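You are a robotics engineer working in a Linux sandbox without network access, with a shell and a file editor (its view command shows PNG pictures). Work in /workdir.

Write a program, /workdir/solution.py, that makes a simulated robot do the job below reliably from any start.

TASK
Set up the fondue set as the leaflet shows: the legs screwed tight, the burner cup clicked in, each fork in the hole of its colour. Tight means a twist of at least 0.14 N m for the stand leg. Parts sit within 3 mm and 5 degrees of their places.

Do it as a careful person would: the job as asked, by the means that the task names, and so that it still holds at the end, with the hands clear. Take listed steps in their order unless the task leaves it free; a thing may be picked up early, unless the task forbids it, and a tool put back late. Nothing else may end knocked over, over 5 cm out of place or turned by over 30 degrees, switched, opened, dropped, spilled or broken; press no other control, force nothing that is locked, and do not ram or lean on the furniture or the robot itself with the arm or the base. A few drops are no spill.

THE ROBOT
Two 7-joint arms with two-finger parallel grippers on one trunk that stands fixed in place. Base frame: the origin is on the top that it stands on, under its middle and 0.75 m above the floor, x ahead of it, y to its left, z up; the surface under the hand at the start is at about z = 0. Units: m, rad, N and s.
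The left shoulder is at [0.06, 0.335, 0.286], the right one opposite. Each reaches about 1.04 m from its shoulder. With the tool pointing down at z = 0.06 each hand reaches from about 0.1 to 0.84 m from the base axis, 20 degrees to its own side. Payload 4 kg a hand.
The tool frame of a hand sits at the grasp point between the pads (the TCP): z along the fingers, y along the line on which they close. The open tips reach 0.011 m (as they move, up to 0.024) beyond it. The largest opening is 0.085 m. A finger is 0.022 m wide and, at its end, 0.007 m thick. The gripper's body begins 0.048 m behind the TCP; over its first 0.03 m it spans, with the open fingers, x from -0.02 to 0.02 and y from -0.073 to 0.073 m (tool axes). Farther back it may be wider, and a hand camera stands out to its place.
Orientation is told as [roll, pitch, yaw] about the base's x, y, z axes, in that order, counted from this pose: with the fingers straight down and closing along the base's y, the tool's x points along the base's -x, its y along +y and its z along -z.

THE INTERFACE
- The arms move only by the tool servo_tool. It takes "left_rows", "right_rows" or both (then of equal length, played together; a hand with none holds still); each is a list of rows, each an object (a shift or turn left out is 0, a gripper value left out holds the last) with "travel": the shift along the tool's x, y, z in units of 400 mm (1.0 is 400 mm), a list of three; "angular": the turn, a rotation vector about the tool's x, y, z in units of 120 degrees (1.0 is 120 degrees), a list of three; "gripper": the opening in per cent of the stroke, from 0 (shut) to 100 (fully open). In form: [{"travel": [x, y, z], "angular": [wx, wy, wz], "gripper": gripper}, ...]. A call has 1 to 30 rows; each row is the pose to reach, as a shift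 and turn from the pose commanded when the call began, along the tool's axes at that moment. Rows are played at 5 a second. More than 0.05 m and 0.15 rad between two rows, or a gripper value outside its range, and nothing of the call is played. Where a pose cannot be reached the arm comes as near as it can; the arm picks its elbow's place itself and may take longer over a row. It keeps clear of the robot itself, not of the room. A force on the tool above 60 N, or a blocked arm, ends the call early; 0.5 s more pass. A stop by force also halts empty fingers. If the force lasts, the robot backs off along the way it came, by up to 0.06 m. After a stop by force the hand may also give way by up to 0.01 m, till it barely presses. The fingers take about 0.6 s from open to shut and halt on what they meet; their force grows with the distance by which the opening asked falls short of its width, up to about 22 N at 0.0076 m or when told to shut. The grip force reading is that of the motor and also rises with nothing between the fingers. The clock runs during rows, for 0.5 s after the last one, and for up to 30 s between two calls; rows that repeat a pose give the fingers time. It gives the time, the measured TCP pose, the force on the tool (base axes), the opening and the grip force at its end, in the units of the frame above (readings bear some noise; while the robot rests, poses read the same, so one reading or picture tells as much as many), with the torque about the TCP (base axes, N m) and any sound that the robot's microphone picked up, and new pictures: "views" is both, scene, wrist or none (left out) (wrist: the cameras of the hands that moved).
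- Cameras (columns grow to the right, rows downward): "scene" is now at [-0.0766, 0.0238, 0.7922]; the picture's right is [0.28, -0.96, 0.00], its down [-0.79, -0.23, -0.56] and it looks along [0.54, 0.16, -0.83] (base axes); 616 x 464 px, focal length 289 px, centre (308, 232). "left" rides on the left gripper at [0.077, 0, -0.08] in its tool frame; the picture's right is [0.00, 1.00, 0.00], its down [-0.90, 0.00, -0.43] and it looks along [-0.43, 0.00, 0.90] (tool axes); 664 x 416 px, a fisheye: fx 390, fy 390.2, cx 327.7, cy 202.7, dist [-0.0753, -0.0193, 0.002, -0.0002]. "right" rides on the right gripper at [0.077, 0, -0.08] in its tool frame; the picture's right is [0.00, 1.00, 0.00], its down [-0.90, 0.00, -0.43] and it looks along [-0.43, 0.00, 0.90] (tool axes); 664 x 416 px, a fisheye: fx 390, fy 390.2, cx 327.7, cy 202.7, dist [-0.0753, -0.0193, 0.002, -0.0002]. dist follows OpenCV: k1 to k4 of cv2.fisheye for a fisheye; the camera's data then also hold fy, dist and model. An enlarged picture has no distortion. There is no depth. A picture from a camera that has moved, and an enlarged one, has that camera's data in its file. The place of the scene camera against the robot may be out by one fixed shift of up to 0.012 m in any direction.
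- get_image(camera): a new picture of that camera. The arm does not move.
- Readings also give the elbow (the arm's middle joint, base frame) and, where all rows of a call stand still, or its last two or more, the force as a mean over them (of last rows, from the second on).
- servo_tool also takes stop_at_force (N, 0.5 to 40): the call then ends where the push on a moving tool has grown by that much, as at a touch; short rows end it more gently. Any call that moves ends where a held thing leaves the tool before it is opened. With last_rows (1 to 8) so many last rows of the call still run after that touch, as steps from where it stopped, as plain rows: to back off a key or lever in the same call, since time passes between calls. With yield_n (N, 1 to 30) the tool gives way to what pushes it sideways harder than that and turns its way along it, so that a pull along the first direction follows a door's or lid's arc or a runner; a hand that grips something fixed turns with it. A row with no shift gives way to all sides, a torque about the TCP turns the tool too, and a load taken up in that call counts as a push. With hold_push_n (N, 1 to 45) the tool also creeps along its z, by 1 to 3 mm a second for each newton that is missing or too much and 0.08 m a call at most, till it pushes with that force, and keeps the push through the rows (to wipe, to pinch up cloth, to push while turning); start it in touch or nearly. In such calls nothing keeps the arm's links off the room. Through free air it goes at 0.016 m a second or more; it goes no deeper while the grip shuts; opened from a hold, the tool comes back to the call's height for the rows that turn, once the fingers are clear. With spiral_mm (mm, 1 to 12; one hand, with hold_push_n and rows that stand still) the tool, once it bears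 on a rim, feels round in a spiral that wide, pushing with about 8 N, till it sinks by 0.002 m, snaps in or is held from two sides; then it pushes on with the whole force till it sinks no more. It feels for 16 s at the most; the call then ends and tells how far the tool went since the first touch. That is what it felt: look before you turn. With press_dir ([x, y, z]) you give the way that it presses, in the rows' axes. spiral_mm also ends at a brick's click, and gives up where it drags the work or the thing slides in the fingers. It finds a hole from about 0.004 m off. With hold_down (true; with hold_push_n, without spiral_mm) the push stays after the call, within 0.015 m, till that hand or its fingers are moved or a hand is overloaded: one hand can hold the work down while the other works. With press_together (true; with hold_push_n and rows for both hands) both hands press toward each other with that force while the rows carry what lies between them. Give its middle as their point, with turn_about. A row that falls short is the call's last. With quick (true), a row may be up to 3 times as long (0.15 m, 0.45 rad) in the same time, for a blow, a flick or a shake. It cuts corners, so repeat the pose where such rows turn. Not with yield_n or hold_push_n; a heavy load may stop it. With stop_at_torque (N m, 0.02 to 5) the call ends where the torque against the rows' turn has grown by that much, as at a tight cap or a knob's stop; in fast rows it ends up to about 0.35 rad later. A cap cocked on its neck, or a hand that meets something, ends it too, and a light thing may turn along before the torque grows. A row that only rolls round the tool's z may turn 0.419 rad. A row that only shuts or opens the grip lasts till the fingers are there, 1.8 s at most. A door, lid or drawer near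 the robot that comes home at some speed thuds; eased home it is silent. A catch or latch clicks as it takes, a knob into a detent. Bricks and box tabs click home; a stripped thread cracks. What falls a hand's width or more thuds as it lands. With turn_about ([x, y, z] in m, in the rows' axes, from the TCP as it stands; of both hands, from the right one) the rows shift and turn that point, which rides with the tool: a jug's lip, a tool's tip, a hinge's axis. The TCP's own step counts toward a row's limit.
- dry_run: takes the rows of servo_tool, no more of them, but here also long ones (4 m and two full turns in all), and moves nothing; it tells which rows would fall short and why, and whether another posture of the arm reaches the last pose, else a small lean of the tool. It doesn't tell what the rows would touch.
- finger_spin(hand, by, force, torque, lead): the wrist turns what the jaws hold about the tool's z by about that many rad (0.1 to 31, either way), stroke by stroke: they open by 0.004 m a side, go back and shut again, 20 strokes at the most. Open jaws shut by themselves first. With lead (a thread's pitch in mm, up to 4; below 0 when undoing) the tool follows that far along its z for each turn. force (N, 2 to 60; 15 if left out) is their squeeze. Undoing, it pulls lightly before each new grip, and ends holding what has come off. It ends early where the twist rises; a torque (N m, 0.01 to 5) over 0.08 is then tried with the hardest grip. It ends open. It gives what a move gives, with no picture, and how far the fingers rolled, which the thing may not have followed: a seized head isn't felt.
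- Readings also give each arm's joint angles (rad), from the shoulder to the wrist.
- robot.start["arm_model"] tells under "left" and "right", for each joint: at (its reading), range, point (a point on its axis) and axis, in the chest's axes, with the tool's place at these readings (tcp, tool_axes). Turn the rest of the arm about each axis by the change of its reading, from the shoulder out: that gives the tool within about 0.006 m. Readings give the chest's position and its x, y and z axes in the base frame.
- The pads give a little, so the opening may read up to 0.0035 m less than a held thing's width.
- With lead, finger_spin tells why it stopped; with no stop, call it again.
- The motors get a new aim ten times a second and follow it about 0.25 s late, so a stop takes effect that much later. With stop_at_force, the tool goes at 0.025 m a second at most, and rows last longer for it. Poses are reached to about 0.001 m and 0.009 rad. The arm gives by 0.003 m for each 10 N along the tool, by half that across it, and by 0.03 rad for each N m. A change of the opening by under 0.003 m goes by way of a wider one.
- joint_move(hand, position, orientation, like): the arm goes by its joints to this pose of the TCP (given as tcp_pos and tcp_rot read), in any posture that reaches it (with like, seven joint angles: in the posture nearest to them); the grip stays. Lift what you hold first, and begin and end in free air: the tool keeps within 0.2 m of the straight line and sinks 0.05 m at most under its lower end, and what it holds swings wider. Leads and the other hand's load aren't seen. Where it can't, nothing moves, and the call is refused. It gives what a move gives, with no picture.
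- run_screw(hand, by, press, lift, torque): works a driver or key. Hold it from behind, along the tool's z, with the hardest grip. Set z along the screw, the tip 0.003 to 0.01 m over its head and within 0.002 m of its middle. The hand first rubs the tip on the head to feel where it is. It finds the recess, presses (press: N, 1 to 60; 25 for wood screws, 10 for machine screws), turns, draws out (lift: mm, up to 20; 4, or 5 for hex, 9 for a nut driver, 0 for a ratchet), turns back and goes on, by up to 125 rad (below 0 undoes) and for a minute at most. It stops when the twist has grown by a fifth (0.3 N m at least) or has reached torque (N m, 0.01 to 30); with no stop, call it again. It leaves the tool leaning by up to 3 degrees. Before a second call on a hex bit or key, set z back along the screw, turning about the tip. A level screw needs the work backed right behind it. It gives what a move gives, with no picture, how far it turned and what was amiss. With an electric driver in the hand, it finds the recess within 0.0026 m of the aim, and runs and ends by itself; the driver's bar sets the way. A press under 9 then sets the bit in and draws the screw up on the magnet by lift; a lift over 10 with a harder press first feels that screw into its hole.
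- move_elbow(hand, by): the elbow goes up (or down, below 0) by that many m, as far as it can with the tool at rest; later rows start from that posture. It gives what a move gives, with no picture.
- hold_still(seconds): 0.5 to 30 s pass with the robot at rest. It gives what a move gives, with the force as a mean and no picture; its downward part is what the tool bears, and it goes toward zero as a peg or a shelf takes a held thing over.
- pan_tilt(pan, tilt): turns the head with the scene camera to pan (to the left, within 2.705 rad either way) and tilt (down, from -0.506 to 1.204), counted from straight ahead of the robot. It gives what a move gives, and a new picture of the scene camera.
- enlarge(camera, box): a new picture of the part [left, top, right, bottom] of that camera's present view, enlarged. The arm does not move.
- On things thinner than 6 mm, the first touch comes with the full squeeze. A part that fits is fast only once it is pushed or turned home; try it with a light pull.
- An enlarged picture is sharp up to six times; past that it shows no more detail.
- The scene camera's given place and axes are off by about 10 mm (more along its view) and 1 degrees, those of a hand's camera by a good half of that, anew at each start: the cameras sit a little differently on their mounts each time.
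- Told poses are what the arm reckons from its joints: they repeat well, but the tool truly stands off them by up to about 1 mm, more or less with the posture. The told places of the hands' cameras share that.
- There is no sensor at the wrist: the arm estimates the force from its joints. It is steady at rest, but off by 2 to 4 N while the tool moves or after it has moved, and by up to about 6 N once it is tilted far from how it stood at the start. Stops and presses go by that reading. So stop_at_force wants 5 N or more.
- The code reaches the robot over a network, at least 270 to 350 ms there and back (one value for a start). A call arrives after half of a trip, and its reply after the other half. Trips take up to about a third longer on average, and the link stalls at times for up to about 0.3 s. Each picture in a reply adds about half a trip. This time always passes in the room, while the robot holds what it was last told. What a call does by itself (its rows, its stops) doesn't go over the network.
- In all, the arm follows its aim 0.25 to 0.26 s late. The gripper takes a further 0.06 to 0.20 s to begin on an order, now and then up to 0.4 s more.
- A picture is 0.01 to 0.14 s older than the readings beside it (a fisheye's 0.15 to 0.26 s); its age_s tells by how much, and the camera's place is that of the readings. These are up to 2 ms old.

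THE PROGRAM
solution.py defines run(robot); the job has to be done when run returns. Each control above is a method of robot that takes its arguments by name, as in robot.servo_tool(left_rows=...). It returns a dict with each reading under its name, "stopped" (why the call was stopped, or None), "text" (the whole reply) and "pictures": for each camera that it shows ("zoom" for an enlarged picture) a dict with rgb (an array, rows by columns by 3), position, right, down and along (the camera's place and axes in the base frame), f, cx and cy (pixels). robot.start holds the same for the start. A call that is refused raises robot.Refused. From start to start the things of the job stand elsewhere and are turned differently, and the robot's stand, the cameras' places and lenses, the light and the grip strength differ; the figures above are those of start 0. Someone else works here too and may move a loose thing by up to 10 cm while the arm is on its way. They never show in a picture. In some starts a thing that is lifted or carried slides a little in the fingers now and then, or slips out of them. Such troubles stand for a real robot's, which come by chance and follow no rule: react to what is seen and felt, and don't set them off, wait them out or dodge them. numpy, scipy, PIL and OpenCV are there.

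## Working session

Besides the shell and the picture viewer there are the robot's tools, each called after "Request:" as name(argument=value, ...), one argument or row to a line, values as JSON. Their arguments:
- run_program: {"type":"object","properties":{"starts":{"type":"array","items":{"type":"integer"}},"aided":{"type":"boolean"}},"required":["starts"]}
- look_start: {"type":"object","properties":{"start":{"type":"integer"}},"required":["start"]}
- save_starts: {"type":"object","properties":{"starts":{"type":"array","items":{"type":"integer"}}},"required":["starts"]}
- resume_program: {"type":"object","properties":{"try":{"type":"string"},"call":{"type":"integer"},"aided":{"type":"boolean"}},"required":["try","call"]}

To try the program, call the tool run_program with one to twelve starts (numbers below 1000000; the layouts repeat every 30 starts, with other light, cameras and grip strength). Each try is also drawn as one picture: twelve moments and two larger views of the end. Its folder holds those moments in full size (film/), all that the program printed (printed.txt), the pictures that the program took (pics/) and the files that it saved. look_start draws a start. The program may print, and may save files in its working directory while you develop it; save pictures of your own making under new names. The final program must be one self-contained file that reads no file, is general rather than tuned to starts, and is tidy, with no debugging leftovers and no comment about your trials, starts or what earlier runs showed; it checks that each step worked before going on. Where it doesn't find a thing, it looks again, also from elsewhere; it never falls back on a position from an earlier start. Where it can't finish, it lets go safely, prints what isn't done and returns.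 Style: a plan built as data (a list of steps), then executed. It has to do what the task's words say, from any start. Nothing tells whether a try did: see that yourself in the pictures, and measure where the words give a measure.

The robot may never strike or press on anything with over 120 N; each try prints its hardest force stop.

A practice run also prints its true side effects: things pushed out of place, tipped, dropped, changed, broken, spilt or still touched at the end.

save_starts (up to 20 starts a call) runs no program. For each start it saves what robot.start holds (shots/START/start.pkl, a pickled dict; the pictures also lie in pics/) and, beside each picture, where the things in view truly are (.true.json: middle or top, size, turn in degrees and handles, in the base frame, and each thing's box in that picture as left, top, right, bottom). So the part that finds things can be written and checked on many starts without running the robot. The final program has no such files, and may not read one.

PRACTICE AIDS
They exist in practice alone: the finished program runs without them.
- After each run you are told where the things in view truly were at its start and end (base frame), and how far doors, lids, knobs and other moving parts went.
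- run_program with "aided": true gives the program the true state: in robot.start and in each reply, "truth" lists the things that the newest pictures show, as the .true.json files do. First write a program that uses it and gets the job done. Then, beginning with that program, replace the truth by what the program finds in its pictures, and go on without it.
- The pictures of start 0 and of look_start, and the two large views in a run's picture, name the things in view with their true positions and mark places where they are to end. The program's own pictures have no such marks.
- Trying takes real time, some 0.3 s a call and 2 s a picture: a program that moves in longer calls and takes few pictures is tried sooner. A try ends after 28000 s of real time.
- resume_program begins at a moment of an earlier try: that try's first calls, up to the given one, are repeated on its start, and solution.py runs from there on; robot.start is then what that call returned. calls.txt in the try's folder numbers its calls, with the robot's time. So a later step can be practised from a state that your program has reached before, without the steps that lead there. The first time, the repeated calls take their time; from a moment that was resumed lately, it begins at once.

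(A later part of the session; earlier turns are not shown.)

```bash
cd /workdir; cat src/b_parts.py
```

```text
# ------------------------------------------------------------------------------ the parts

@dataclass
class Hold:
    """How an upright part is held: across it, or by its wall at a radius from its axis."""
    width: float
    low: float              # height on the part that the fingertips reach down to
    slack: float            # how much wider than the part the fingers open
    radius: float = 0.0
    slope: float = 0.0      # of the wall
    bearings: tuple = tuple(around(24))


@dataclass
class Paint:
    """Points in or beside a part that show, or do not show, one of some colours."""
    colours: str
    points: np.ndarray
    wanted: bool = True


def dots(radius, *heights, count=8):
    """Points on circles round the axis; sizes in mm."""
    return np.array([(radius * math.cos(a), radius * math.sin(a), z) for z in heights for a in around(count)]) / 1000


@dataclass
class Rest:
    """A way in which a part rests, and its colours then. The first of them lie over the origin."""
    pose: np.ndarray
    paint: tuple


def upright(*paint):
    return Rest(np.eye(4), paint)


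def lying(middle, height, slope, *paint):
    """A part on its side, with a point of its axis at some height over the origin."""
    return Rest(shift(z=height) @ turn(X, math.pi / 2 + slope) @ shift(z=-middle), paint)


@dataclass
class Marks:
    """Colours that settle what an outline hardly tells, and the moves of the part that they choose among."""
    moves: list
    paint: tuple


@dataclass(eq=False)
class Kind:
    """The shape of a part, in a frame with z along its axis and the origin at its lower end."""
    name: str
    solids: list
    outline: Outline
    rests: list = None                   # the usual one first
    hold: Hold = None
    depth: float = 0.0                   # how far it goes into or over what takes it
    play: float = 0.003                  # from how far over its place it may be let go
    period: float = 0.0                  # the turn after which it looks the same; 0 if it is round
    waist: float = None                  # where along its axis it is held when it lies
    marks: Marks = None

    def rest_like(self, pose):
        return min(self.rests, key=lambda rest: abs(rest.pose[2, 2] - pose[2, 2]) + 10 * abs(rest.pose[2, 3] - pose[2, 3]))

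    def balls(self):
        return np.vstack([solid.balls() for solid in self.solids])

    def turns(self, pose):
        """Poses, turned about the axis, that are as good as a given one."""
        return [pose @ turn(Z, angle) for angle in np.arange(0, 6.28, self.period or math.pi / 12)]

    def turned_like(self, pose, other):
        """Of the poses that are as good as a given one, the nearest to another."""
        way = inverse(pose) @ other
        angle = math.atan2(way[1, 0] - way[0, 1], way[0, 0] + way[1, 1])
        return pose @ turn(Z, round(angle / self.period) * self.period if self.period else angle)

    def bulk(self):
        return np.ptp(self.balls()[:, :3], axis=0).prod()


BOARD_TOP = 0.018
HOLDER_TOP = 0.128
STUDS = [apply(turn(Z, a), [0.075, 0, 0]) for a in around(3)]
HOLES = [np.array([(k - 2.5) * 0.031, -0.155, 0]) for k in range(6)]
FORK_COLOURS = ("red", "yellow", "green", "blue", "white", "purple")
METAL = "grey dark"

BOARD = Kind(
    "board",
    [box((-0.1075, 0.1075), (-0.1845, 0.099), (0, 0.0165)), tube(0.029, 0.0335, BOARD_TOP, 0.0218),
     box((-0.105, 0.105), (-0.173, -0.137), (0.114, HOLDER_TOP))]
    + [tube(0, 0.005, BOARD_TOP, 0.114).at(shift(x, -0.155)) for x in (-0.097, 0.097)]
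    + [tube(0, 0.003, BOARD_TOP, 0.028).at(shift(*stud)) for stud in STUDS],
    rectangle((-0.1077, 0.1077), (-0.1846, 0.0988), 0.0165, 0.016, 20)
    + turned((40, 18), (34, 18), (33.5, 22), (29.8, 22), (28.5, 19.5), (28.5, 18), (20, 18), ridges=CONTOUR)
    + repeated(turned((9, 18), (3, 18), (3, 27.5), (1.9, 30), (0, 30), ridges=CONTOUR), [shift(*s) for s in STUDS])
    + repeated(turned((20, 128.4), (13.6, 128.4), (5.9, 128.4), (5.9, 125)), [shift(*hole) for hole in HOLES]))
LEG = Kind(
    "leg", [tube(0, 0.0126, 0, 0.014), tube(0, 0.008, 0, 0.08), tube(0, 0.004, 0, 0.089), tube(0, 0.0025, 0, 0.093)],
    turned((0, 0), (13, 0), (12.3, 14), (8, 14), (8, 80), (4, 80), (4, 87.8), (2.4, 93), (0, 93)),
    [upright(Paint(METAL, dots(5.5, 80)), Paint(METAL, dots(10, 14, count=12)), Paint(METAL, dots(19, 7, 80), False)),
     lying(0.045, 0.0102, 0.0625, Paint(METAL, dots(3, 39, 45, 51, count=2)),
           Paint(METAL, np.vstack([dots(3, 22, 30, 62, 74, count=2), dots(6, 7, count=2)])),
           Paint(METAL, np.vstack([dots(17, 28, 50, 72, count=2), dots(0, -9, 102, count=1)]), False))],
    Hold(0.016, 0.037, 0.022), depth=0.008, waist=0.05)
FOOT = Hold(0.0255, 0.002, 0.014)     # the leg by its wide foot, where the fingers have the most leverage
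CUP = Kind(
    "burner cup", [tube(0.023, 0.0277, 0, 0.024), tube(0, 0.027, 0, 0.004)],
    turned((0, 0), (27.4, 0), (27.9, 23.9), (23.1, 23.9), (23.1, 20)),
    [upright(Paint("dark", dots(20, 6, 18)), Paint("dark", dots(40, 12), False))],
    Hold(0.056, 0.007, 0.016), depth=0.004)
TIN = Kind(
    "fuel tin", [tube(0, 0.0224, 0, 0.037)],
    turned((0, 1), (22.4, 1), (22.4, 4.5), (22.4, 30.5), (22.4, 36)) + turned((22.4, 37), (21.3, 38), (15.9, 38), (0, 38)),
    [upright(Paint("blue", dots(10, 38)), Paint("grey", dots(19, 38)))],
    Hold(0.045, 0.024, 0.016), depth=0.021)
DAMPER = Kind(
    "damper", [tube(0, 0.026, 0, 0.007), tube(0, 0.025, 0, 0.01), tube(0.009, 0.012, 0, 0.018)],
    turned((0, 0), (26.1, 0), (26.1, 7), (25, 10), (13, 10)) + turned((11, 18), (8.9, 18), (8.9, 15)),
    [upright(Paint(METAL, dots(20, 7, count=12)), Paint(METAL, dots(35, 5), False), Paint("dark", dots(20, 10), False))],
    Hold(0.052, 0.0018, 0.016), depth=0.006)
RING = Kind(
    "pot ring",
    [tube(0.043, 0.049, 0, 0.016)]
    + [box((0.047, 0.068), (-0.008, 0.008), (0, 0.005)).at(turn(Z, a)) for a in around(3)]
    + [tube(0.0047, 0.0108, 0, 0.005).at(shift(*stud)) for stud in STUDS],
    turned((43, 3), (43, 0), (49, 0), (49, 15.8), (43, 15.8), (43, 13), ridges=CONTOUR)
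    + repeated(turned((4.7, 3), (4.7, 0), (10.9, 0), (10.9, 5.2), (4.7, 5.2), (4.7, 3), ridges=CONTOUR).at(shift(0.075))
               + bar((0.051, 0.065), (-0.008, 0.008), (0.0005, 0.005)), [turn(Z, a) for a in around(3)]),
    [upright(Paint("dark", dots(46, 8, count=18)), Paint("dark", dots(26, 8), False),
             Paint("dark", np.vstack([dots(radius, 3, count=3) for radius in (60, 67, 83)])))],
    Hold(0.006, 0.002, 0.018, 0.046, bearings=tuple(a + b for a in around(3) for b in (-0.8, -0.52, -0.25))),
    depth=0.015, period=THIRD)
HANDLE = tuple(Paint(METAL, np.array([(x, y, 0.05) for x in (0.078, 0.089, 0.1, 0.111) for y in across]), wanted)
               for across, wanted in (((-0.008, 0, 0.008), True), ((-0.014, 0.014), False)))
POT = Kind(
    "pot",
    [tube(0.052, 0.056, 0.012, 0.061, flare=0.08), tube(0, 0.052, 0.009, 0.013), tube(0, 0.042, 0, 0.012),
     box((0.058, 0.122), (-0.0095, 0.0095), (0.0422, 0.0565))],
    turned((42, 9), (54.2, 13), (58, 61), (53.9, 61), (53.5, 56)) + bar((0.072, 0.115), (-0.0095, 0.0095), (0.0422, 0.0565)),
    [upright(Paint("red", dots(49, 20, 55)), Paint("red", dots(80, 36), False), HANDLE[0])],
    Hold(0.004, 0.04, 0.02, 0.0553, 0.08), depth=0.008, period=2 * math.pi,
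    marks=Marks([turn(Z, angle - math.pi) for angle in around(600)], HANDLE))
CROCK = Kind(
    "crock",
    [tube(0.0494, 0.0532, 0.045, 0.058), tube(0.05, 0.059, 0.0464, 0.0497), tube(0.0445, 0.049, 0, 0.046, flare=0.17),
     tube(0, 0.043, 0, 0.005)],
    turned((52, 46.4), (59, 46.4), (59, 49.7), (53.2, 49.7), (53.2, 58), (49.4, 58), (49.4, 55)),
    [upright(Paint("grey", np.vstack([dots(30, 20), dots(51, 48)])), Paint("grey", dots(74, 40), False))],
    Hold(0.0094, 0.044, 0.016, 0.0541), depth=0.046)
LID = Kind(
    "lid", [tube(0, 0.0535, 0.006, 0.009), tube(0, 0.048, 0, 0.009), tube(0, 0.006, 0, 0.025), tube(0, 0.0115, 0.025, 0.036)],
    turned((48, 6), (53.9, 6), (53.9, 9), (12, 11), ridges=CONTOUR)
    + turned((6, 25.3), (11.8, 25.3), (11.8, 34.6), (9.9, 37), (0, 37), ridges=CONTOUR),
    [upright(Paint("red", dots(46, 8, count=12)), Paint("red", dots(65, 8), False), Paint("dark", dots(6, 31)))],
    Hold(0.024, 0.018, 0.02), depth=0.006)


def fork(colour):
    shade = colour.replace("white", "grey")
    paint = [Paint(shade, dots(2, 136, 142, count=2)), Paint(shade, dots(3, 108, 122, 156, 170, count=2))]
    paint += [Paint(METAL, dots(0, 12, 40, 60, 86, 95, count=1)), Paint("grey", dots(7, 30, 70, count=2), False)]
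    beside = dots(13, 70, 95, 120, 135, count=2)
    return Kind(
        f"{colour} fork",
        [tube(0, 0.0037, 0, 0.022), tube(0, 0.0017, 0, 0.09), tube(0, 0.0042, 0.09, 0.101), tube(0, 0.006, 0.101, 0.175)],
        turned((1.8, 24), (1.8, 82), (4.2, 89.5), (4.2, 101), (6.5, 101), (6.5, 173.6), (5, 176.4), (0, 177), ridges=CONTOUR)
        + repeated(straight((0.0034, 0, 0.006), (0.0036, 0, 0.023), X, X + Y, 5), [np.eye(4), turn(Z, math.pi)]),
        [lying(0.139, 0.022, 0, *paint, Paint("wood", beside, False)), lying(0.139, 0.0065, 0, *paint, Paint("wood", beside))],
        Hold(0.013, 0.125, 0.006), depth=0.101, play=0.08, waist=0.13,
        marks=Marks([shift(z=z) for z in np.arange(-0.016, 0.0161, 0.001)],
                    (Paint(shade, dots(3, 103, 106, 109, 168, 171, 174, count=2)), Paint(shade, dots(3, 180, 183, 186, count=2), False))))


FORKS = [fork(colour) for colour in FORK_COLOURS]
CRADLE = [box((-0.02, 0.02), (-0.022, -0.018), (0.043, 0.18))]     # a fork's share of its rack, in the fork's frame
CRADLE += [box((-0.02, 0.02), (-0.022, -0.006), (z, z + 0.008)) for z in (0.05, 0.107, 0.147)]
CRADLE += [box((x, x + 0.008), (-0.022, 0.004), (z, z + 0.008)) for x in (-0.02, 0.012) for z in (0.05, 0.147)]
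LEAFLET = Kind(
    "leaflet",
    [box((-0.21, 0.21), (0, 0.297), (-0.2, 0)).at(shift(0.004, 0, 0.007) @ turn(Z, -math.pi / 2) @ turn(X, math.pi / 3))],
    rectangle((-0.21, 0.21), (0, 0.297), 0, 0, 30).at(shift(0.004, 0, 0.007) @ turn(Z, -math.pi / 2) @ turn(X, math.pi / 3)))


@dataclass(eq=False)
class Part:
    name: str
    kind: Kind
    pose: np.ndarray = None     # None while it has not been found
    sure: float = 0.0           # how well it was made out, from 0 to 1
    lost_at: np.ndarray = None  # where to look first for a part that went missing, and may lie any way
    fitted: bool = False

    def solids(self):
        if self.pose is None:
            return []
        racked = self.kind in FORKS and self.pose[2, 1] > 0.95 and self.pose[2, 3] > 0.015
        return [solid.at(self.pose) for solid in self.kind.solids + (CRADLE if racked else [])]

    def lose(self):
        self.lost_at, self.pose, self.sure, self.fitted = self.middle() * [1, 1, 0], None, 0.0, False

    def middle(self):
        return apply(self.pose, [0, 0, self.kind.waist or self.kind.hold.low])


STAND = [tube(0, 0.052, 0, 0.05), box((-0.09, 0.045), (-0.035, 0.035), (0, 0.13))]
STAND += [capsule((0.06, y, 0), (0.06, y, 0.29), 0.052) for y in (-0.33, 0.33)]
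MAST = capsule((-0.02, 0, 0.1), (-0.09, 0, 0.85), 0.045)


def room(board):
    """The walls and the counter round the table, in whose middle the board is laid out."""
    solids = [box((-2, 2), (-1.6, -0.595), (-1, 2)), box((0.33, 1.3), (-2, 2), (-1, 2)),
              box((-0.3, 0.4), (0.595, 1.3), (-1, 0.19))]
    return [solid.at(shift(*apply(board, [0, -0.0425, 0]))) for solid in solids]


def grasps(part, hold, tilt):
    """Tool poses that hold the part, with the tool tilted about the line its fingers close on."""
    pose = part.pose
    tool = DOWN @ shift(z=0.008 - fingertip(hold.width))
    if lean(pose) > 1:
        along = unit(pose[:3, 2] * [1, 1, 0])
        spot = frame(apply(pose, [0, 0, part.kind.waist]), np.array([along, np.cross(Z, along), Z]).T)
        spot[2, 3] = max(spot[2, 3], 0.0015 + 0.008 * math.cos(tilt) + 0.009 * abs(math.sin(tilt)))
        return [spot @ turn(X, roll) @ turn(Y, tilt) @ turn(Z, side) @ tool
                for roll in (0, 0.15, -0.15, 0.27, -0.27, 0.37, -0.37) for side in (0, math.pi)]
    height = hold.low + 0.008 * math.cos(tilt) + 0.009 * abs(math.sin(tilt))
    spot = shift(0, hold.radius, height) @ turn(X, -hold.slope) @ turn(Y, tilt) @ tool
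    return [pose @ turn(Z, bearing) @ spot for bearing in hold.bearings]
```

```bash
cd /workdir; cat src/e_plan.py
```

```text
# ------------------------------------------------------------------------------ choosing grasps

TRAVEL_HEIGHT = 0.125   # what is carried stays above this, and so above every loose part
SLAB = box((-2, 2), (-2, 2), (-1, TRAVEL_HEIGHT - 0.025))
NIP = 0.45              # how far the hand swings round a leg to tighten it
TILTS = (0.0, 0.2, -0.2, 0.38, -0.38, 0.55, -0.55, 0.75, -0.75)


@dataclass
class Choice:
    """A tool pose at a part, and the posture in which the hand waits near it."""
    cost: float
    hand: Hand
    tool: np.ndarray
    waiting: np.ndarray
    posture: np.ndarray


def backed(tool, least=0.09):
    """The tool drawn back along its axis, to where its camera sees what it worked on."""
    rise = max(-tool[2, 2], 0.5)
    return tool @ shift(z=-min(max(least, (TRAVEL_HEIGHT + 0.025 - tool[2, 3]) / rise), 0.16))


def between(a, b):
    return [frame(a[:3, 3] + k * (b[:3, 3] - a[:3, 3]), a[:3, :3]) for k in (0.12, 0.27, 0.45, 0.7, 1.0)]


def rise_from(kind, pose):
    """How far a part is lifted to be carried off, or held over its place."""
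    lowest = carried(pose, kind.balls())[:, 2].min()
    return max(TRAVEL_HEIGHT + 0.015 - lowest, kind.depth + 0.035 if lean(pose) < 1 else 0)


def rate(hand, tool, waiting, other, balls, obstacles):
    """Choices for a tool pose that is reached from one pose and left for another."""
    postures, costs = hand.options([waiting, tool, other], obstacles)
    if not len(costs):
        return []
    gap = 1.0
    for pose in [tool] + between(tool, waiting) + between(tool, other):
        gap = min(gap, obstacles.gaps(carried(pose, balls), 0.02).min())
        if gap < 0.001:
            return []
    costs = costs + 120 * max(0.014 - gap, 0)
    return [Choice(costs[k], hand, tool, waiting, postures[k]) for k in np.argsort(costs)[:8]]


def pick_choices(hand, part, hold, tool, obstacles):
    balls = gripper_balls(hold.width + hold.slack)
    own = Obstacles(part.solids() + [box((-2, 2), (-2, 2), (-1, 0))])
    if min(own.gaps(carried(pose, balls)).min() for pose in [tool] + between(tool, backed(tool))[:2]) < 0.0008:
        return []
    return rate(hand, tool, backed(tool), raised(tool, rise_from(part.kind, part.pose)), balls, obstacles)


def place_choices(hand, kind, tool, rise, obstacles):
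    balls = gripper_balls(kind.hold.width + min(kind.hold.slack, 0.012))
    return rate(hand, tool, raised(tool, rise), backed(tool), balls, obstacles)


def effort(postures, other):
    """What it costs to go from each of some postures to another."""
    way = np.abs(np.asarray(postures) - other)
    return 0.12 * way.max(-1) + 0.1 * way[..., :6].sum(-1)


def best_carry(hand, part, goals, obstacles, banned, limit):
    """The cheapest grasp, under a cost limit, with which the hand can bring the part to one of some poses."""
    best, known = None, {}
    rise = rise_from(part.kind, goals[0])
    for tilt in TILTS:
        for tool in grasps(part, part.kind.hold, tilt):
            extra = 3.0 * abs(tilt)
            if lean(part.pose) > 1:     # best held so that the camera looks down along it once it is upright
                extra = 2.0 * abs(tilt - 0.35) + 3.0 * abs(tool[2, 1]) + 3.0 * (tool[:3, 0] @ part.pose[:3, 2] < 0)
            if extra >= limit or any(hand is h and apart(tool, pose)[1] < 0.14 for h, pose in banned):
                continue
            picks = pick_choices(hand, part, part.kind.hold, tool, obstacles)
            if not picks or picks[0].cost + extra >= limit:
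                continue
            places = []
            for end in goals:
                pose = end @ inverse(part.pose) @ tool
                key = (np.round(pose, 3) + 0.0).tobytes()
                if key not in known:
                    known[key] = place_choices(hand, part.kind, pose, rise, obstacles)
                places += known[key]
            if not places:
                continue
            postures, costs = np.array([c.posture for c in places]), np.array([c.cost for c in places])
            for pick in picks:
                pick.cost += extra + effort(hand.posture, pick.posture) + (costs + effort(postures, pick.posture)).min()
                if pick.cost < limit:
                    best, limit = pick, pick.cost
    return best


def cheapest(choices):
    return min(choices, key=lambda choice: choice.cost + effort(choice.hand.posture, choice.posture), default=None)


def best_place(hand, kind, held, goals, obstacles):
    """The cheapest way for the hand to bring the part that it holds to one of some poses."""
    rise = rise_from(kind, goals[0])
    return cheapest([choice for goal in goals for choice in place_choices(hand, kind, goal @ inverse(held), rise, obstacles)])


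def spin_choices(hand, part, obstacles):
    """Grasps along the part's axis, in which the arm has room for rolling both ways."""
    choices = []
    for tool in grasps(part, part.kind.hold, 0.0):
        postures = hand.options([tool, tool @ turn(Z, -1.0), tool @ turn(Z, 1.0)], obstacles)[0]
        choices += [choice for choice in pick_choices(hand, part, part.kind.hold, tool, obstacles)
                    if len(postures) and np.abs(postures - choice.posture).max(1).min() < 0.6]
    return choices


def nip_choices(hand, part, obstacles):
    """Slanting grasps of a leg's foot, in which the hand has room to swing round the leg."""
    choices, balls = [], gripper_balls(FOOT.width + FOOT.slack)
    for tilt in (0.55, -0.55, 0.75, -0.75):
        for tool in grasps(part, FOOT, tilt):
            swung = [part.pose @ turn(Z, -k * NIP) @ inverse(part.pose) @ tool for k in (0.5, 1)]
            if all(obstacles.gaps(carried(pose, balls)).min() > 0.001 for pose in swung):
                postures = hand.options([tool, *swung], obstacles)[0]
                choices += [choice for choice in pick_choices(hand, part, FOOT, tool, obstacles)
                            if len(postures) and np.abs(postures - choice.posture).max(1).min() < 0.4]
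    return choices


def best_view(hand, target, distance, solids, seen_from=()):
    """The cheapest pose from which the hand's camera sees a point, from a new side if it can."""
    obstacles, balls, choices = Obstacles(solids + [SLAB]), gripper_balls(STROKE), []
    for tilt in (0.0, 0.25, -0.25, 0.5, -0.5, 0.75, -0.75):
        for yaw in around(12):
            tool = shift(*target) @ turn(Z, yaw) @ turn(Y, tilt) @ DOWN @ shift(z=-distance)
            extra = 2.5 * abs(tilt) + sum(3 * max(1.6 - apart(tool, other)[1], 0) for other in seen_from)
            if choices and extra > choices[0].cost:
                continue
            postures, costs = hand.options([tool], obstacles)
            if not len(costs) or obstacles.gaps(carried(tool, balls)).min() < 0.025:
                continue
            eye = (tool @ hand.lens.mount.pose)[:3, 3]
            costs = costs + extra + effort(postures, hand.posture) + 4 * ~unhidden(target[None] + 0.03 * Z, eye, solids)
            choices.append(Choice(costs.min(), hand, tool, tool, postures[costs.argmin()]))
            choices.sort(key=lambda choice: choice.cost)
    return choices[0] if choices else None


def resting(hand, obstacles):
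    """A pose high over the arm's own side of the table, where it is out of the other's way."""
    choices = []
    for roll in around(4):
        tool = shift(0.5, hand.arm.shoulder[1], 0.68) @ turn(Y, -1.0) @ turn(Z, roll) @ DOWN
        choices += [Choice(cost, hand, tool, tool, posture) for posture, cost in zip(*hand.options([tool], obstacles))]
    return cheapest(choices)
```

```bash
cd /workdir; cat src/f_bench.py
```

```text
# ------------------------------------------------------------------------------ what is on the table

class Bench:
    """Where the board, the leaflet and the parts are known to be."""

    def __init__(self, parts):
        self.board, self.leaflet = Part("board", BOARD), Part("leaflet", LEAFLET)
        self.parts, self.room = parts, []
        self.holes = {}     # for each kind of fork, the place of its hole on the board
        self.spent = []     # where forks have lain, and their rack may still be

    def solids(self, *without):
        things = [self.board, self.leaflet, *self.parts]
        return STAND + [solid for thing in things if thing not in without for solid in thing.solids()]

    def sighting(self, picture, part, body, *without):
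        return Sighting(picture, part.kind.outline, body, part.kind.solids,
                        self.solids(part, *without) + picture.fingers)

    def best_fit(self, picture, part, starts, spans, step):
        """The pose, shifted from one of some starts along the spans, whose edges fit best."""
        shifts, fits = lattice(step, *spans), []
        for start in starts:
            scores = self.sighting(picture, part, lambda: start).scores(shifts, step)
            fits.append((scores.max(), shift(*shifts[scores.argmax()]) @ start))
        return max(fits, key=lambda fit: fit[0])[1]

    def find_board(self, picture):
        """Find the board and the leaflet behind it in a picture of the head's camera."""
        starts = [shift(0.4, y) @ turn(Z, yaw) for y in (-0.3, 0, 0.3) for yaw in np.arange(-0.3, 0.31, 0.1)]
        board = Guess(self.best_fit(picture, self.board, starts, (0.18 * X, 0.16 * Y), 0.006), FLAT)
        sighting = self.sighting(picture, self.board, lambda: board.pose)
        refine([sighting], [board, picture.lens.mount], (5, 4, 3, 3, 2, 2))
        if sighting.support() < 0.7:
            return False
        self.board.pose, self.room = board.pose, room(board.pose)
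        starts = [board.pose @ shift(0.14, -0.03) @ turn(Z, yaw) for yaw in np.arange(-0.12, 0.13, 0.03)]
        leaflet = Guess(self.best_fit(picture, self.leaflet, starts, (0.04 * X, 0.14 * Y), 0.004), FLAT)
        sighting = self.sighting(picture, self.leaflet, lambda: leaflet.pose)
        refine([sighting], [leaflet], (4, 3, 2, 2))
        self.leaflet.pose = leaflet.pose
        return sighting.support() > 0.5

    def calibrate(self, pictures):
        """Fit the hands' cameras to their own fingers and to the board, and the board with them."""
        sightings, mounts = [], {picture.lens.mount: picture.lens.mount.values.copy() for picture in pictures}
        for picture in pictures:
            fingers = Sighting(picture, finger_outline(picture.opening), lambda tool=picture.carrier: tool)
            if not picture.lens.mount.values.any():
                shifts = lattice(0.0012, 0.011 * X, 0.011 * Y, 0.011 * Z)
                picture.lens.mount.values[:3] = -shifts[fingers.scores(shifts @ picture.carrier[:3, :3].T, 0.0012).argmax()]
                refine([fingers], [picture.lens.mount], (6, 6, 4, 3, 2, 2))
            sightings.append(fingers)
        starts = [self.board.pose @ turn(Z, yaw) for yaw in np.arange(-0.06, 0.07, 0.02)]
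        board = Guess(self.best_fit(pictures[-1], self.board, starts, (0.05 * X, 0.05 * Y), 0.002), FLAT)
        sightings += [self.sighting(picture, self.board, lambda: board.pose) for picture in pictures]
        refine(sightings, [board, *mounts], (10, 8, 6, 4, 3, 2, 2))
        if min(sighting.support() for sighting in sightings) < 0.55:
            for mount, values in mounts.items():
                mount.values = values
            return False
        self.leaflet.pose = board.pose @ inverse(self.board.pose) @ self.leaflet.pose
        self.board.pose, self.room = board.pose, room(board.pose)
        return True

    def read_holes(self, pictures):
        """Tell by the holes' colours which fork goes where; False if the pictures leave it in doubt."""
        for picture in pictures:
            self.take_white(picture)
        discs = apply(self.board.pose, np.array(HOLES)[:, None] + dots(10, 1000 * HOLDER_TOP, count=16))
        shares = np.max([[picture.share(fork.rests[0].paint[0], discs) for fork in FORKS] for picture in pictures], axis=0)
        forks, holes = linear_sum_assignment(shares, maximize=True)
        self.holes = {FORKS[k]: HOLES[hole] for k, hole in zip(forks, holes)}
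        return np.sort(shares[forks, holes])[1] > 0.6

    def move_board(self, pose):
        """The board has been seen at a pose; what is fitted to it goes along."""
        pose = shift(*pose[:2, 3]) @ turn(Z, heading(pose[:, 0]))
        for part in self.parts:
            if part.fitted:
                part.pose = pose @ inverse(self.board.pose) @ part.pose
        self.board.pose = pose

    def track_board(self, pictures):
        """The board's pose as these pictures show it, or None if they show that it is gone."""
        start = self.board.pose
        for searched in (False, True):
            board = Guess(start, (0.003, 0.003, 0.0007, 0.002, 0.002, 0.01))
            sightings = [self.sighting(picture, self.board, lambda: board.pose) for picture in pictures]
            if len(sightings[0].rows) < 40 and not searched:
                return start
            refine(sightings, [board], (8, 6, 4, 3, 2))
            if sightings[0].support() > (0.6 if searched else 0.45):
                self.move_board(board.pose)
                return board.pose
            if not searched:
                starts = [start @ turn(Z, yaw) for yaw in np.arange(-0.3, 0.31, 0.03)]
                start = self.best_fit(pictures[0], self.board, starts, (0.11 * X, 0.11 * Y), 0.004)
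        return None

    # -- loose parts

    def table(self, picture, step):
        """Points of the table top and the board that lie in the picture, near enough to make things out."""
        points = apply(self.board.pose, [-0.07, -0.0425, 0]) + lattice(step, 0.38 * X, 0.6 * Y)
        on_board = (np.abs(apply(inverse(self.board.pose), points)[:, :2] - [0, -0.0425]) < [0.108, 0.142]).all(1)
        points[on_board, 2] = BOARD_TOP
        near = np.linalg.norm(points - picture.pose[:3, 3], axis=1) < 1.9e-3 * picture.focal
        return points[near & picture.holds(picture.spots(points))]

    def take_white(self, picture):
        """Learn from the bare table how the picture's camera shows colours."""
        points = self.table(picture, 0.02)
        points = points[(points[:, 2] < 0.01) & unhidden(points, picture.pose[:3, 3], self.solids() + picture.fingers)]
        if len(points) > 100 or picture.lens.wood is None:
            picture.lens.wood = np.median(sample(picture.rgb, picture.spots(points)[None])[0], 0).astype(np.float32)

    def candidates(self, picture, part, count=4):
        """Poses on the table at which the picture shows the part's colours, each with its odds."""
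        kind, others, found = part.kind, self.solids(part), []
        table = self.table(picture, 0.004)
        if part.lost_at is None:
            table = table[table[:, 2] < 0.01]
        for rest in kind.rests[:1 if part.lost_at is None else None]:
            core = apply(rest.pose, rest.paint[0].points)
            places = table[picture.share(rest.paint[0], table[:, None] + core) > 0.55]
            if not len(places):
                continue
            middles = places + core.mean(0)
            places = places[(Obstacles(others).gaps(np.c_[middles, np.zeros(len(middles))]) > 0.003)
                            & unhidden(middles, picture.pose[:3, 3], others + picture.fingers)]
            period = kind.period if lean(rest.pose) < 1 else 2 * math.pi
            poses = [turn(Z, yaw) @ rest.pose for yaw in np.arange(0, period + 0.01, 0.08)]
            scores = np.array([np.prod([picture.share(paint, places[:, None] + apply(pose, paint.points))
                                        for paint in rest.paint], axis=0) for pose in poses])
            best = scores.max(0)
            for k in peaks(places, best, 0.025, count):
                plateau = (best > 0.85 * best[k]) & (np.linalg.norm(places - places[k], axis=1) < 0.025)
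                k = np.linalg.norm(places - places[plateau].mean(0), axis=1).argmin()
                yaws = np.flatnonzero(scores[:, k] >= best[k])
                found.append((best[k], 1.0 if rest is kind.rests[0] else 0.85, shift(*places[k]) @ poses[yaws[len(yaws) // 2]]))
        found.sort(key=lambda entry: -entry[0])
        return [(odds, pose) for score, odds, pose in found[:count] if score > max(0.2, 0.6 * found[0][0])]

    def fit(self, pictures, part, start, spreads, reach, pivot=None):
        """Lay a part's outline on some pictures. Returns how well it fits (0 to 1), and the part's pose."""
        guess = Guess(start, spreads, pivot)
        sightings = [self.sighting(picture, part, lambda: guess.pose) for picture in pictures]
        refine(sightings, [guess], [*range(reach, 4, -2), 4, 3, 2])
        return max(sighting.support() for sighting in sightings), guess.pose

    def judge(self, picture, part, start):
        """How sure the picture makes it (0 to 1) that the part is near a pose, and where."""
        pose = self.best_fit(picture, part, [start], (0.01 * X, 0.01 * Y), 0.002)
        shares = [self.sighting(picture, part, lambda: pose).shown()]
        if shares[0] < 0.3:
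            return 0.0, start
        support, pose = self.fit([picture], part, pose, FLAT, 7)
        if part.kind.marks and support > 0.3:
            if (marked := read_marks([picture], part.kind.marks, pose)) is None:
                shares.append(0.55)
            else:
                support, pose = self.fit([picture], part, marked, FLAT, 7)
        if start[2, 3] < 0.04:
            shares += [picture.share(paint, apply(pose, paint.points)) for paint in part.kind.rest_like(start).paint]
        return support * np.prod(np.minimum(np.array(shares) / 0.7, 1)), pose

    def search(self, picture, parts):
        """Look for some parts in a picture, the large ones first, and keep the surest finds."""
        self.take_white(picture)
        for part in sorted(parts, key=lambda part: (-part.kind.bulk(), part.sure)):
            for odds, start in self.candidates(picture, part):
                sure, pose = self.judge(picture, part, start)
                if odds * sure > max(part.sure, 0.55):
                    part.sure, part.pose = odds * sure, pose

    def review(self, picture, wanted):
        """Check that a wanted part, and the loose ones in full view, are still in their places."""
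        self.take_white(picture)
        for part in self.parts:
            if part.pose is None or (part.fitted and part is not wanted):
                continue
            near = np.linalg.norm(part.middle() - picture.pose[:3, 3]) < 0.4
            if part is wanted or (near and self.sighting(picture, part, lambda: part.pose).shown() > 0.85):
                sure, pose = self.judge(picture, part, part.pose)
                if sure > 0.5:
                    part.sure, part.pose = sure, pose
                elif part is wanted or sure < 0.25:
                    part.lose()
        self.search(picture, [part for part in self.parts if part.pose is None or (part is wanted and part.kind in FORKS)])

    def pinpoint(self, picture, part):
        """Measure a part from close by; False if it is not where it was."""
        spreads = (0.002, 0.002, 0.002, 0.01, 0.01, 0.02) if lean(part.pose) > 1 else (0.002, 0.002, 0, 0, 0, 0.02)
        support, pose = self.fit([picture], part, part.pose, spreads, 10, shift(*part.middle()))
        if support > 0.4:
            part.pose = pose
        return support > 0.4

    # -- parts in the hand and in their places

    def in_hand(self, pictures, part, held):
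        """The pose of a held part in the tool's axes, or None if the pictures do not show it."""
        pads, start = pictures[0].carrier @ shift(z=0.012), pictures[0].carrier @ held
        for searched in (False, True):
            support, pose = self.fit(pictures, part, start, (0.002, 0.0005, 0.002, 0.02, 0.03, 0.02), 10, pads)
            if support > 0.5:
                return inverse(pictures[0].carrier) @ pose
            if not searched:
                starts = [pads @ turn(Y, angle) @ inverse(pads) @ start for angle in np.arange(-0.6, 0.61, 0.04)]
                start = self.best_fit(pictures[0], part, starts, 0.03 * pads[:3, [0, 2]].T, 0.0015)
        return None

    def sits(self, pictures, part, place):
        """Whether the pictures show the part in its place on the board. Its pose is set as they show it."""
        board = self.track_board(pictures)
        if board is None:
            raise Setback("the board is not where it was")
        kind, spreads = part.kind, (0.002, 0.002, 0.0015, 0.03, 0.03, 0.05)
        start = goal = kind.turned_like(board @ place, part.pose)
        part.fitted = False
        for searched in (False, True):
            support, pose = self.fit(pictures, part, start, spreads, 8)
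            if support > 0.5 and kind.marks and kind.period:
                if (marked := read_marks(pictures, kind.marks, pose)) is None:
                    return False
                support, pose = self.fit(pictures, part, marked, spreads, 8)
            if support > 0.5:
                distance, angle = apart(pose, kind.turned_like(goal, pose))
                part.sure, part.fitted = 1.0, distance < 0.003 and angle < 0.06
                part.pose = kind.turned_like(self.board.pose @ place, goal) if part.fitted else pose
                break
            if not searched:
                starts = [raised(goal, height) @ turn(Z, yaw) for height in (0, 0.005, 0.01, 0.015)
                          for yaw in (np.arange(-0.3, 0.31, 0.06) if kind.period else [0])]
                start = self.best_fit(pictures[0], part, starts, (0.015 * X, 0.015 * Y), 0.0015)
        return part.fitted
```

```bash
cd /workdir; cat src/c_vision.py src/a2_outline.py
```

```text
# ------------------------------------------------------------------------------ pictures

# Colours against the table's wood: log(red / green), log(blue / green), mean log brightness.
PALETTE = {
    "wood": [(0, 0, 0.1), (0, 0.02, -0.6)],
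    "brown": [(0.17, 0.07, -0.6), (0.12, 0.12, -1.4)],
    "grey": [(-0.13, 0.24, -0.2), (-0.14, 0.26, 0.35)],
    "dark": [(-0.13, 0.26, -0.95), (-0.14, 0.28, -1.7)],
    "red": [(0.5, 0.08, -0.35), (0.89, 0.23, -0.55), (0.7, -0.26, -0.85), (1.05, -0.75, -1.4)],
    "yellow": [(0, -0.94, -0.2)],
    "green": [(-0.81, -0.29, -0.5)],
    "blue": [(-0.55, 0.85, -0.4), (-0.67, 0.53, 0)],
    "purple": [(0.35, 0.99, -0.35)],
}
CORNERS = np.array([(x, y, z) for x in (-1, 1) for y in (-1, 1) for z in (-1, 1)])


def camera_pose(picture):
    axes = np.array([picture["right"], picture["down"], picture["along"]]).T
    return frame(picture["position"], Rotation.from_matrix(axes).as_matrix())


def sample(image, pixels):
    """The image's values at an array [row, column, 2] of pixel places."""
    return cv2.remap(image, np.ascontiguousarray(pixels, np.float32), None, cv2.INTER_LINEAR,
                     borderMode=cv2.BORDER_REPLICATE)


class Picture:
    """A picture without distortion, with the pose of what carried its camera."""

    def __init__(self, data, lens, carrier, opening=None):
        self.rgb, self.focal = data["rgb"], data["f"]
        self.centre = np.array([data["cx"], data["cy"]]) - 0.5
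        self.size = np.array(self.rgb.shape[1::-1])
        self.lens, self.carrier, self.opening = lens, carrier, opening
        self.fingers = [] if opening is None else [solid.at(carrier) for solid in finger_solids(opening)]
        self.smooth = cv2.GaussianBlur(16 * np.sqrt(self.rgb.astype(np.float32) + 8), (0, 0), 0.8)
        self.field = self.labels = None

    @property
    def pose(self):
        return self.carrier @ self.lens.mount.pose

    def pixels(self, points):
        """Where points given in the camera's axes appear."""
        return points[..., :2] * (self.focal / np.maximum(points[..., 2:], 0.01)) + self.centre

    def holds(self, pixels):
        return ((pixels > 3) & (pixels < self.size - 4)).all(-1)

    def spots(self, points):
        """Where points given in the base frame appear."""
        view = inverse(self.pose).astype(np.float32)
        return self.pixels(points.astype(np.float32) @ view[:3, :3].T + view[:3, 3])

    def share(self, paint, points):
        """For each row of points, the share that looks as the paint says; what is out of sight counts half."""
        if self.labels is None:
            tints = np.array([[1, -1, 0], [0, -1, 1], [0.1, 0.1, 0.1]], np.float32)
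            shades = np.log((self.rgb + np.float32(8)) / (self.lens.wood + 8)) @ tints.T
            known = np.float32(np.vstack(list(PALETTE.values())) * [1, 1, 0.3])
            names = np.repeat(np.arange(len(PALETTE)), [len(v) for v in PALETTE.values()]).astype(np.uint8)
            self.labels = names[(shades @ (2 * known.T) - (known ** 2).sum(1)).argmax(2)]
            for solid in finger_solids(self.opening):
                corners = CORNERS * (np.array(solid.half) + solid.skin)
                hull = cv2.convexHull(self.spots(apply(self.carrier @ solid.pose, corners)).astype(np.int32))
                cv2.fillConvexPoly(self.labels, hull, len(PALETTE))
        pixels = self.spots(points)
        columns, rows = np.moveaxis(np.clip(pixels + 0.5, 0, self.size - 1).astype(int), -1, 0)
        fits = np.array([(name in paint.colours) == paint.wanted for name in PALETTE] + [0.5])
        return np.where(self.holds(pixels), fits[self.labels[rows, columns]], 0.5).mean(-1)

    def edge_map(self, blur):
        """Edge strength (up to 1) times the cosine and sine of twice the edge's direction."""
        if self.field is None:
            across, down = (cv2.Sobel(self.smooth, -1, *order, scale=0.25) for order in ((1, 0), (0, 1)))
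            field = np.dstack([(down * down - across * across).sum(2), -2 * (across * down).sum(2)])
            self.field = field / (np.hypot(field[..., :1], field[..., 1:]) + 150)
        return cv2.GaussianBlur(self.field, (0, 0), max(blur, 0.8))

    def edges_near(self, pixels, normals, reach):
        """For each pixel the offset along its normal to the likeliest edge, and that edge's strength."""
        offsets = np.arange(-reach - 1, reach + 1.01, 0.5)
        lines = pixels[:, None] + offsets[:, None] * normals[:, None]
        beside = 1.5 * (normals[:, ::-1] * [1, -1])[:, None]
        colours = sum(sample(self.smooth, lines + k * beside) for k in (-1, 0, 1)) / 3
        slope = np.linalg.norm(colours[:, 2:] - colours[:, :-2], axis=2)
        before, here, after, offsets = slope[:, :-2], slope[:, 1:-1], slope[:, 2:], offsets[2:-2]
        merit = np.sqrt(here) * (here >= before) * (here > after) * np.exp(-1.5 * (offsets / reach) ** 2)
        best = np.arange(len(pixels)), merit.argmax(1)
        bend = np.minimum(before[best] - 2 * here[best] + after[best], -1e-6)
        return offsets[best[1]] + 0.25 * (before[best] - after[best]) / bend, here[best] * (merit[best] > 0)


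class Lens:
    """A camera, and where it sits on its carrier."""

    def __init__(self, link, name, carrier, spreads):
        self.link, self.name = link, name
        picture = link.robot.start["pictures"][name]
        self.data = {key: value for key, value in picture.items() if key != "rgb"}
        self.size = np.array(picture["rgb"].shape[1::-1])
        self.mount = Guess(inverse(carrier) @ camera_pose(picture), spreads)
        self.wood = None    # the table's colour as this camera shows it

    def raw_pixels(self, spots):
        """Where directions (x / z, y / z) fall in the camera's own picture."""
        data = self.data
        if data.get("model") == "fisheye":
            spots = cv2.fisheye.distortPoints(spots[None], np.eye(3), np.array(data["dist"], float))[0]
        return spots * data["f"] + [data["cx"], data["cy"]]

    def look(self, carrier, points, opening=None):
        """A picture enlarged round some points."""
        rays = apply(inverse(carrier @ self.mount.pose), points)
        spots = np.clip(rays[:, :2] / np.maximum(rays[:, 2:], 0.01), -1.2, 1.2)
        middle, half = (spots.max(0) + spots.min(0)) / 2, np.ptp(spots, axis=0) / 2
        if self.data.get("model") == "fisheye":
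            half = max(half.max() * 1.08, 0.2) * np.array([1, 0.15])
        else:
            half = max((half / self.size).max() * 1.08, 1 / (12 * self.data["f"])) * self.size
        low, high = self.raw_pixels(np.array([middle - half, middle + half]))
        width = np.minimum(high - low, self.size)
        low = np.clip(low, 0, self.size - width)
        reply = self.link.call("enlarge", camera=self.name, box=[int(v) for v in (*low, *(low + width))])
        return Picture(reply["pictures"]["zoom"], self, carrier, opening)


# ------------------------------------------------------------------------------ fitting outlines

FLAT = (0.02, 0.02, 0, 0, 0, 0.1)    # spreads of a thing that lies on the table


class Guess:
    """A pose being refined: it may shift and turn about a pivot by about the given spreads."""

    def __init__(self, start, spreads, pivot=None):
        self.pivot = shift(*start[:3, 3]) if pivot is None else pivot
        self.rest = inverse(self.pivot) @ start
        self.spreads, self.values = np.array(spreads, float), np.zeros(6)

    @property
    def pose(self):
        return self.pivot @ twist(self.values) @ self.rest


def unhidden(points, eye, solids):
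    """Which points an eye sees past some solids."""
    clear = np.ones(len(points), bool)
    if not solids or not len(points):
        return clear
    obstacles, lengths = Obstacles(solids), np.linalg.norm(eye - points, axis=1)
    middle = points.mean(0)
    way = obstacles.each(np.linspace(middle, eye, 12)).min(1)
    near = np.flatnonzero(way < np.linalg.norm(points - middle, axis=1).max() + lengths.max() / 20)
    rays, gone = (eye - points) / lengths[:, None], np.full(len(points), 0.003)
    for _ in range(22 if len(near) else 0):
        open_ = np.flatnonzero(clear & (gone < lengths - 0.02))
        if not len(open_):
            break
        gaps = obstacles.each(points[open_] + gone[open_, None] * rays[open_], near).min(0)
        clear[open_] = gaps > -0.0004
        gone[open_] += np.maximum(gaps, 0) + 0.0015
    return clear


class Sighting:
    """A shape in a picture. body() gives its present pose in the base frame."""

    def __init__(self, picture, outline, body, solids=(), others=()):
        self.picture, self.outline, self.body = picture, outline, body
        self.solids, self.others = list(solids), list(others)
        self.choose()

    def camera(self):
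        return self.picture.pose

    def choose(self):
        """Keep the edges that should show in the picture."""
        body, eye = self.body(), self.camera()[:3, 3]
        self.rows = self.outline.facing(apply(inverse(body), eye))
        self.facing = len(self.rows)
        self.rows = self.rows[self.picture.holds(self.pixels())]
        solids = [solid.at(body) for solid in self.solids] + self.others
        self.rows = self.rows[unhidden(apply(body, self.rows[:, :3]), eye, solids)]

    def shown(self):
        return len(self.rows) / max(self.facing, 1)

    def pixels(self, along=0.0):
        view = inverse(self.camera()) @ self.body()
        return self.picture.pixels(apply(view, self.rows[:, :3] + along * self.rows[:, 3:6]))

    def measure(self, reach):
        """Look for each edge within so many pixels of where it should be."""
        pixels = self.pixels()
        self.normals = unit(self.pixels(1e-4) - pixels)[:, ::-1] * [1, -1]
        offsets, self.strengths = np.zeros((2, 0))
        if len(pixels):
            offsets, self.strengths = self.picture.edges_near(pixels, self.normals, reach)
        self.found = pixels + offsets[:, None] * self.normals

    def misses(self):
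        return ((self.pixels() - self.found) * self.normals).sum(1)

    def support(self):
        """The share of the expected edges that the picture shows in their places."""
        self.measure(3)
        slack = 0.7 + 0.00025 * self.picture.focal / np.linalg.norm(self.body()[:3, 3] - self.camera()[:3, 3])
        return ((np.abs(self.misses()) < slack) & (self.strengths > 3)).sum() / max(len(self.rows), 25)

    def scores(self, shifts, step):
        """How well the edges fit with the body shifted by each of some vectors, a step apart."""
        if len(self.rows) < 10:
            return np.zeros(len(shifts))
        camera, every = inverse(self.camera()), slice(None, None, 1 + len(self.rows) // 140)
        points = apply(camera @ self.body(), self.rows[every, :3])
        along = unit(self.pixels(1e-4) - self.pixels())[every]
        doubled = np.c_[along[:, 0] ** 2 - along[:, 1] ** 2, 2 * along[:, 0] * along[:, 1]].astype(np.float32)
        field = self.picture.edge_map(0.45 * step * self.picture.focal / max(points[:, 2].mean(), 0.05))
        pixels = self.picture.pixels(points.astype(np.float32) + (shifts @ camera[:3, :3].T).astype(np.float32)[:, None])
        return np.einsum("snk,nk->s", sample(field, pixels), doubled) / len(doubled)


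def refine(sightings, guesses, reaches=(6, 4, 3, 2)):
    """Adjust the guesses till the outlines lie on the pictures' edges."""
    free = [(guess, k) for guess in guesses for k in np.flatnonzero(guess.spreads)]
    for stage, reach in enumerate(reaches):
        for sighting in sightings:
            if stage == len(reaches) - 2:
                sighting.choose()
            sighting.measure(reach)
        misses = np.concatenate([s.misses() for s in sightings])
        trust = np.concatenate([np.clip((s.strengths - 1.5) / 4, 0, 1) for s in sightings])
        rates = []
        for guess, k in free:
            guess.values[k] += 1e-5
            rates.append((np.concatenate([s.misses() for s in sightings]) - misses) * guess.spreads[k] / 1e-5)
            guess.values[k] -= 1e-5
        rates, gone = np.array(rates), np.array([guess.values[k] / guess.spreads[k] for guess, k in free])
        change = np.zeros(len(free))
        for scale in reach * np.array([0.6, 0.4, 0.3, 0.25, 0.25]):
            weighted = rates * (0.5 * trust / (1 + ((misses + change @ rates) / scale) ** 2) ** 2)
            change = -np.linalg.solve(weighted @ rates.T + np.eye(len(free)), weighted @ misses + gone)
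        for (guess, k), amount in zip(free, change):
            guess.values[k] += amount * guess.spreads[k]


def lattice(step, *spans):
    """Points a step apart, out to either side by each of some vectors."""
    points = np.zeros((1, 3))
    for span in spans:
        count = round(np.linalg.norm(span) / step)
        points = (points[:, None] + np.outer(np.arange(-count, count + 1) * step, unit(np.array(span)))).reshape(-1, 3)
    return points


def peaks(points, scores, spacing, count):
    """The best-scoring points that lie some way apart."""
    scores, best = scores.copy(), []
    while len(best) < count and len(scores) and scores.max() > 0:
        best.append(scores.argmax())
        scores[np.linalg.norm(points - points[best[-1]], axis=1) < spacing] = 0
    return best


def read_marks(pictures, marks, pose):
    """The part's pose, moved so that its marks fit; None if the pictures do not show them."""
    poses = pose @ np.array(marks.moves)
    turned_back = poses[:, :3, :3].transpose(0, 2, 1)
    scores = np.max([np.prod([picture.share(paint, paint.points @ turned_back + poses[:, None, :3, 3])
                              for paint in marks.paint], axis=0) for picture in pictures], axis=0)
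    plateau = (scores >= 0.85 * scores.max()) & (np.abs(np.arange(len(poses)) - scores.argmax()) < 12)
    return poses[round(np.flatnonzero(plateau).mean())] if scores.max() > 0.58 else None


# ------------------------------------------------------------------------------ outlines

RIDGE, GROOVE, CONTOUR = 0, 1, 2    # an edge shows where either, both or just one of its faces does


class Outline:
    """Edge points of a shape. Each row: point, direction, the two faces' normals, sort of edge."""

    def __init__(self, rows):
        self.rows = np.asarray(rows, float).reshape(-1, 13)

    def __add__(self, other):
        return Outline(np.vstack([self.rows, other.rows]))

    def at(self, pose):
        rows = self.rows.copy()
        rows[:, :12] = (rows[:, :12].reshape(-1, 3) @ pose[:3, :3].T).reshape(-1, 12)
        rows[:, :3] += pose[:3, 3]
        return Outline(rows)

    def facing(self, eye):
        """The rows of the edges that face an eye."""
        sight = unit(eye - self.rows[:, :3])
        a, b = (sight * self.rows[:, 6:9]).sum(1), (sight * self.rows[:, 9:12]).sum(1)
        shown = [np.maximum(a, b) > 0.12, np.minimum(a, b) > 0.12, a * b < 0]
        return self.rows[np.choose(self.rows[:, 12].astype(int), shown)]


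NO_OUTLINE = Outline([])


def turned(*profile, ridges=RIDGE):
    """The outline of a body of revolution. The profile (radius, height; in mm) runs out along the
    underside, up the outside and in over the top; its first and last corners give no edge."""
    profile = np.array(profile) / 1000
    runs = unit(np.diff(profile, axis=0))
    normals = np.c_[runs[:, 1], -runs[:, 0]]

    def swept(pair, angles):
        return np.c_[pair[0] * np.cos(angles), pair[0] * np.sin(angles), np.full(len(angles), pair[1])]

    rows = []
    for corner, before, after in zip(profile[1:-1], normals, normals[1:]):
        angles = around(12 + int(corner[0] * 800))
        bend = before[0] * after[1] - before[1] * after[0]
        sort = GROOVE if bend < -0.05 else CONTOUR if 0.05 < bend < 0.5 else ridges
        rows.append(np.c_[swept(corner, angles), swept((1, 0), angles + math.pi / 2),
                          swept(before, angles), swept(after, angles), np.full(len(angles), sort)])
    angles, half = around(40), math.pi / 40
    for start, end, run, normal in zip(profile, profile[1:], runs, normals):
        count = int(np.linalg.norm(end - start) / 0.004) if normal[0] > 0.7 else 0
        for k in (np.arange(count) + 0.5) / max(count, 1):
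            rows.append(np.c_[swept(start + k * (end - start), angles), swept(run, angles),
                              swept(normal, angles - half), swept(normal, angles + half), np.full(40, CONTOUR)])
    return Outline(np.vstack(rows))


def repeated(outline, poses):
    return sum((outline.at(pose) for pose in poses), NO_OUTLINE)


def straight(a, b, one, other, count, sort=RIDGE):
    """A straight edge between two faces with the given normals."""
    a, b = np.array(a, float), np.array(b, float)
    return Outline([[*(a + k * (b - a)), *unit(b - a), *one, *other, sort] for k in (np.arange(count) + 0.5) / count])


def rectangle(xs, ys, height, inset, count):
    """The straight parts of the edges round a level face."""
    edges = [straight((x, ys[0] + inset, height), (x, ys[1] - inset, height), Z, side * X, count)
             for x, side in zip(xs, (-1, 1))]
    edges += [straight((xs[0] + inset, y, height), (xs[1] - inset, y, height), Z, side * Y, count)
              for y, side in zip(ys, (-1, 1))]
    return sum(edges, NO_OUTLINE)


def bar(xs, ys, zs):
    """The contours along the sides of a bar that runs along x."""
    return sum((straight((xs[0], y, z), (xs[1], y, z), a * Y, b * Z, 2 + int(250 * (xs[1] - xs[0])), CONTOUR)
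                for y, a in zip(ys, (-1, 1)) for z, b in zip(zs, (-1, 1))), NO_OUTLINE)


def finger_outline(opening):
    """The finger pads as the hand's camera sees them, in tool axes."""
    tip, root, edges = fingertip(opening), fingertip(opening) - PAD_LENGTH, []
    for side in (-1, 1):
        face, seam, back = (side * (opening / 2 + d) for d in (0, PAD_SEAM, PAD_THICKNESS))
        edges += [straight((0.011, y, root + 0.002), (0.011, y, tip - 0.006), X, X, 14) for y in (seam, back)]
        edges += [straight((-0.011, face, root + 0.002), (-0.011, face, tip - 0.006), -side * Y, -X, 14),
                  straight((0.011, seam + side * 0.0008, root), (0.011, back - side * 0.0008, root), X, X, 6),
                  straight((0.009, face, root), (-0.009, face, root), -side * Y, -side * Y, 8),
                  straight((PAD_NOSE[0], seam, tip - PAD_NOSE[1]), (PAD_NOSE[0], back, tip - PAD_NOSE[1]), X, X, 6)]
    return sum(edges, NO_OUTLINE)


def finger_solids(opening):
    """What the gripper hides from its camera, in tool axes."""
    half, tip = opening / 2, fingertip(opening)
    solids = [box((-0.021, 0.021), (-0.04, 0.04), (-0.07, -0.047))]
    for side in (-1, 1):
        knuckle, pin = np.array([0, side * (half + 0.007), tip - 0.05]), np.array([0, side * (half + 0.026), tip - 0.051])
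        root, crank = np.array([0, side * 0.013, -0.066]), np.array([0, side * (0.06 + half / 6), -0.075])
        solids += [box((-0.012, 0.012), (side * (half - 0.0005), side * (half + 0.014)), (tip - 0.05, tip + 0.0005))]
        for a, b, width in ((knuckle, root, 0.0135), (knuckle, pin, 0.008), (pin, crank, 0.008)):
            link = capsule(a, b, 0.007)
            solids.append(Solid(link.pose, (0, width, link.half[2]), skin=0.007))
    return solids
```

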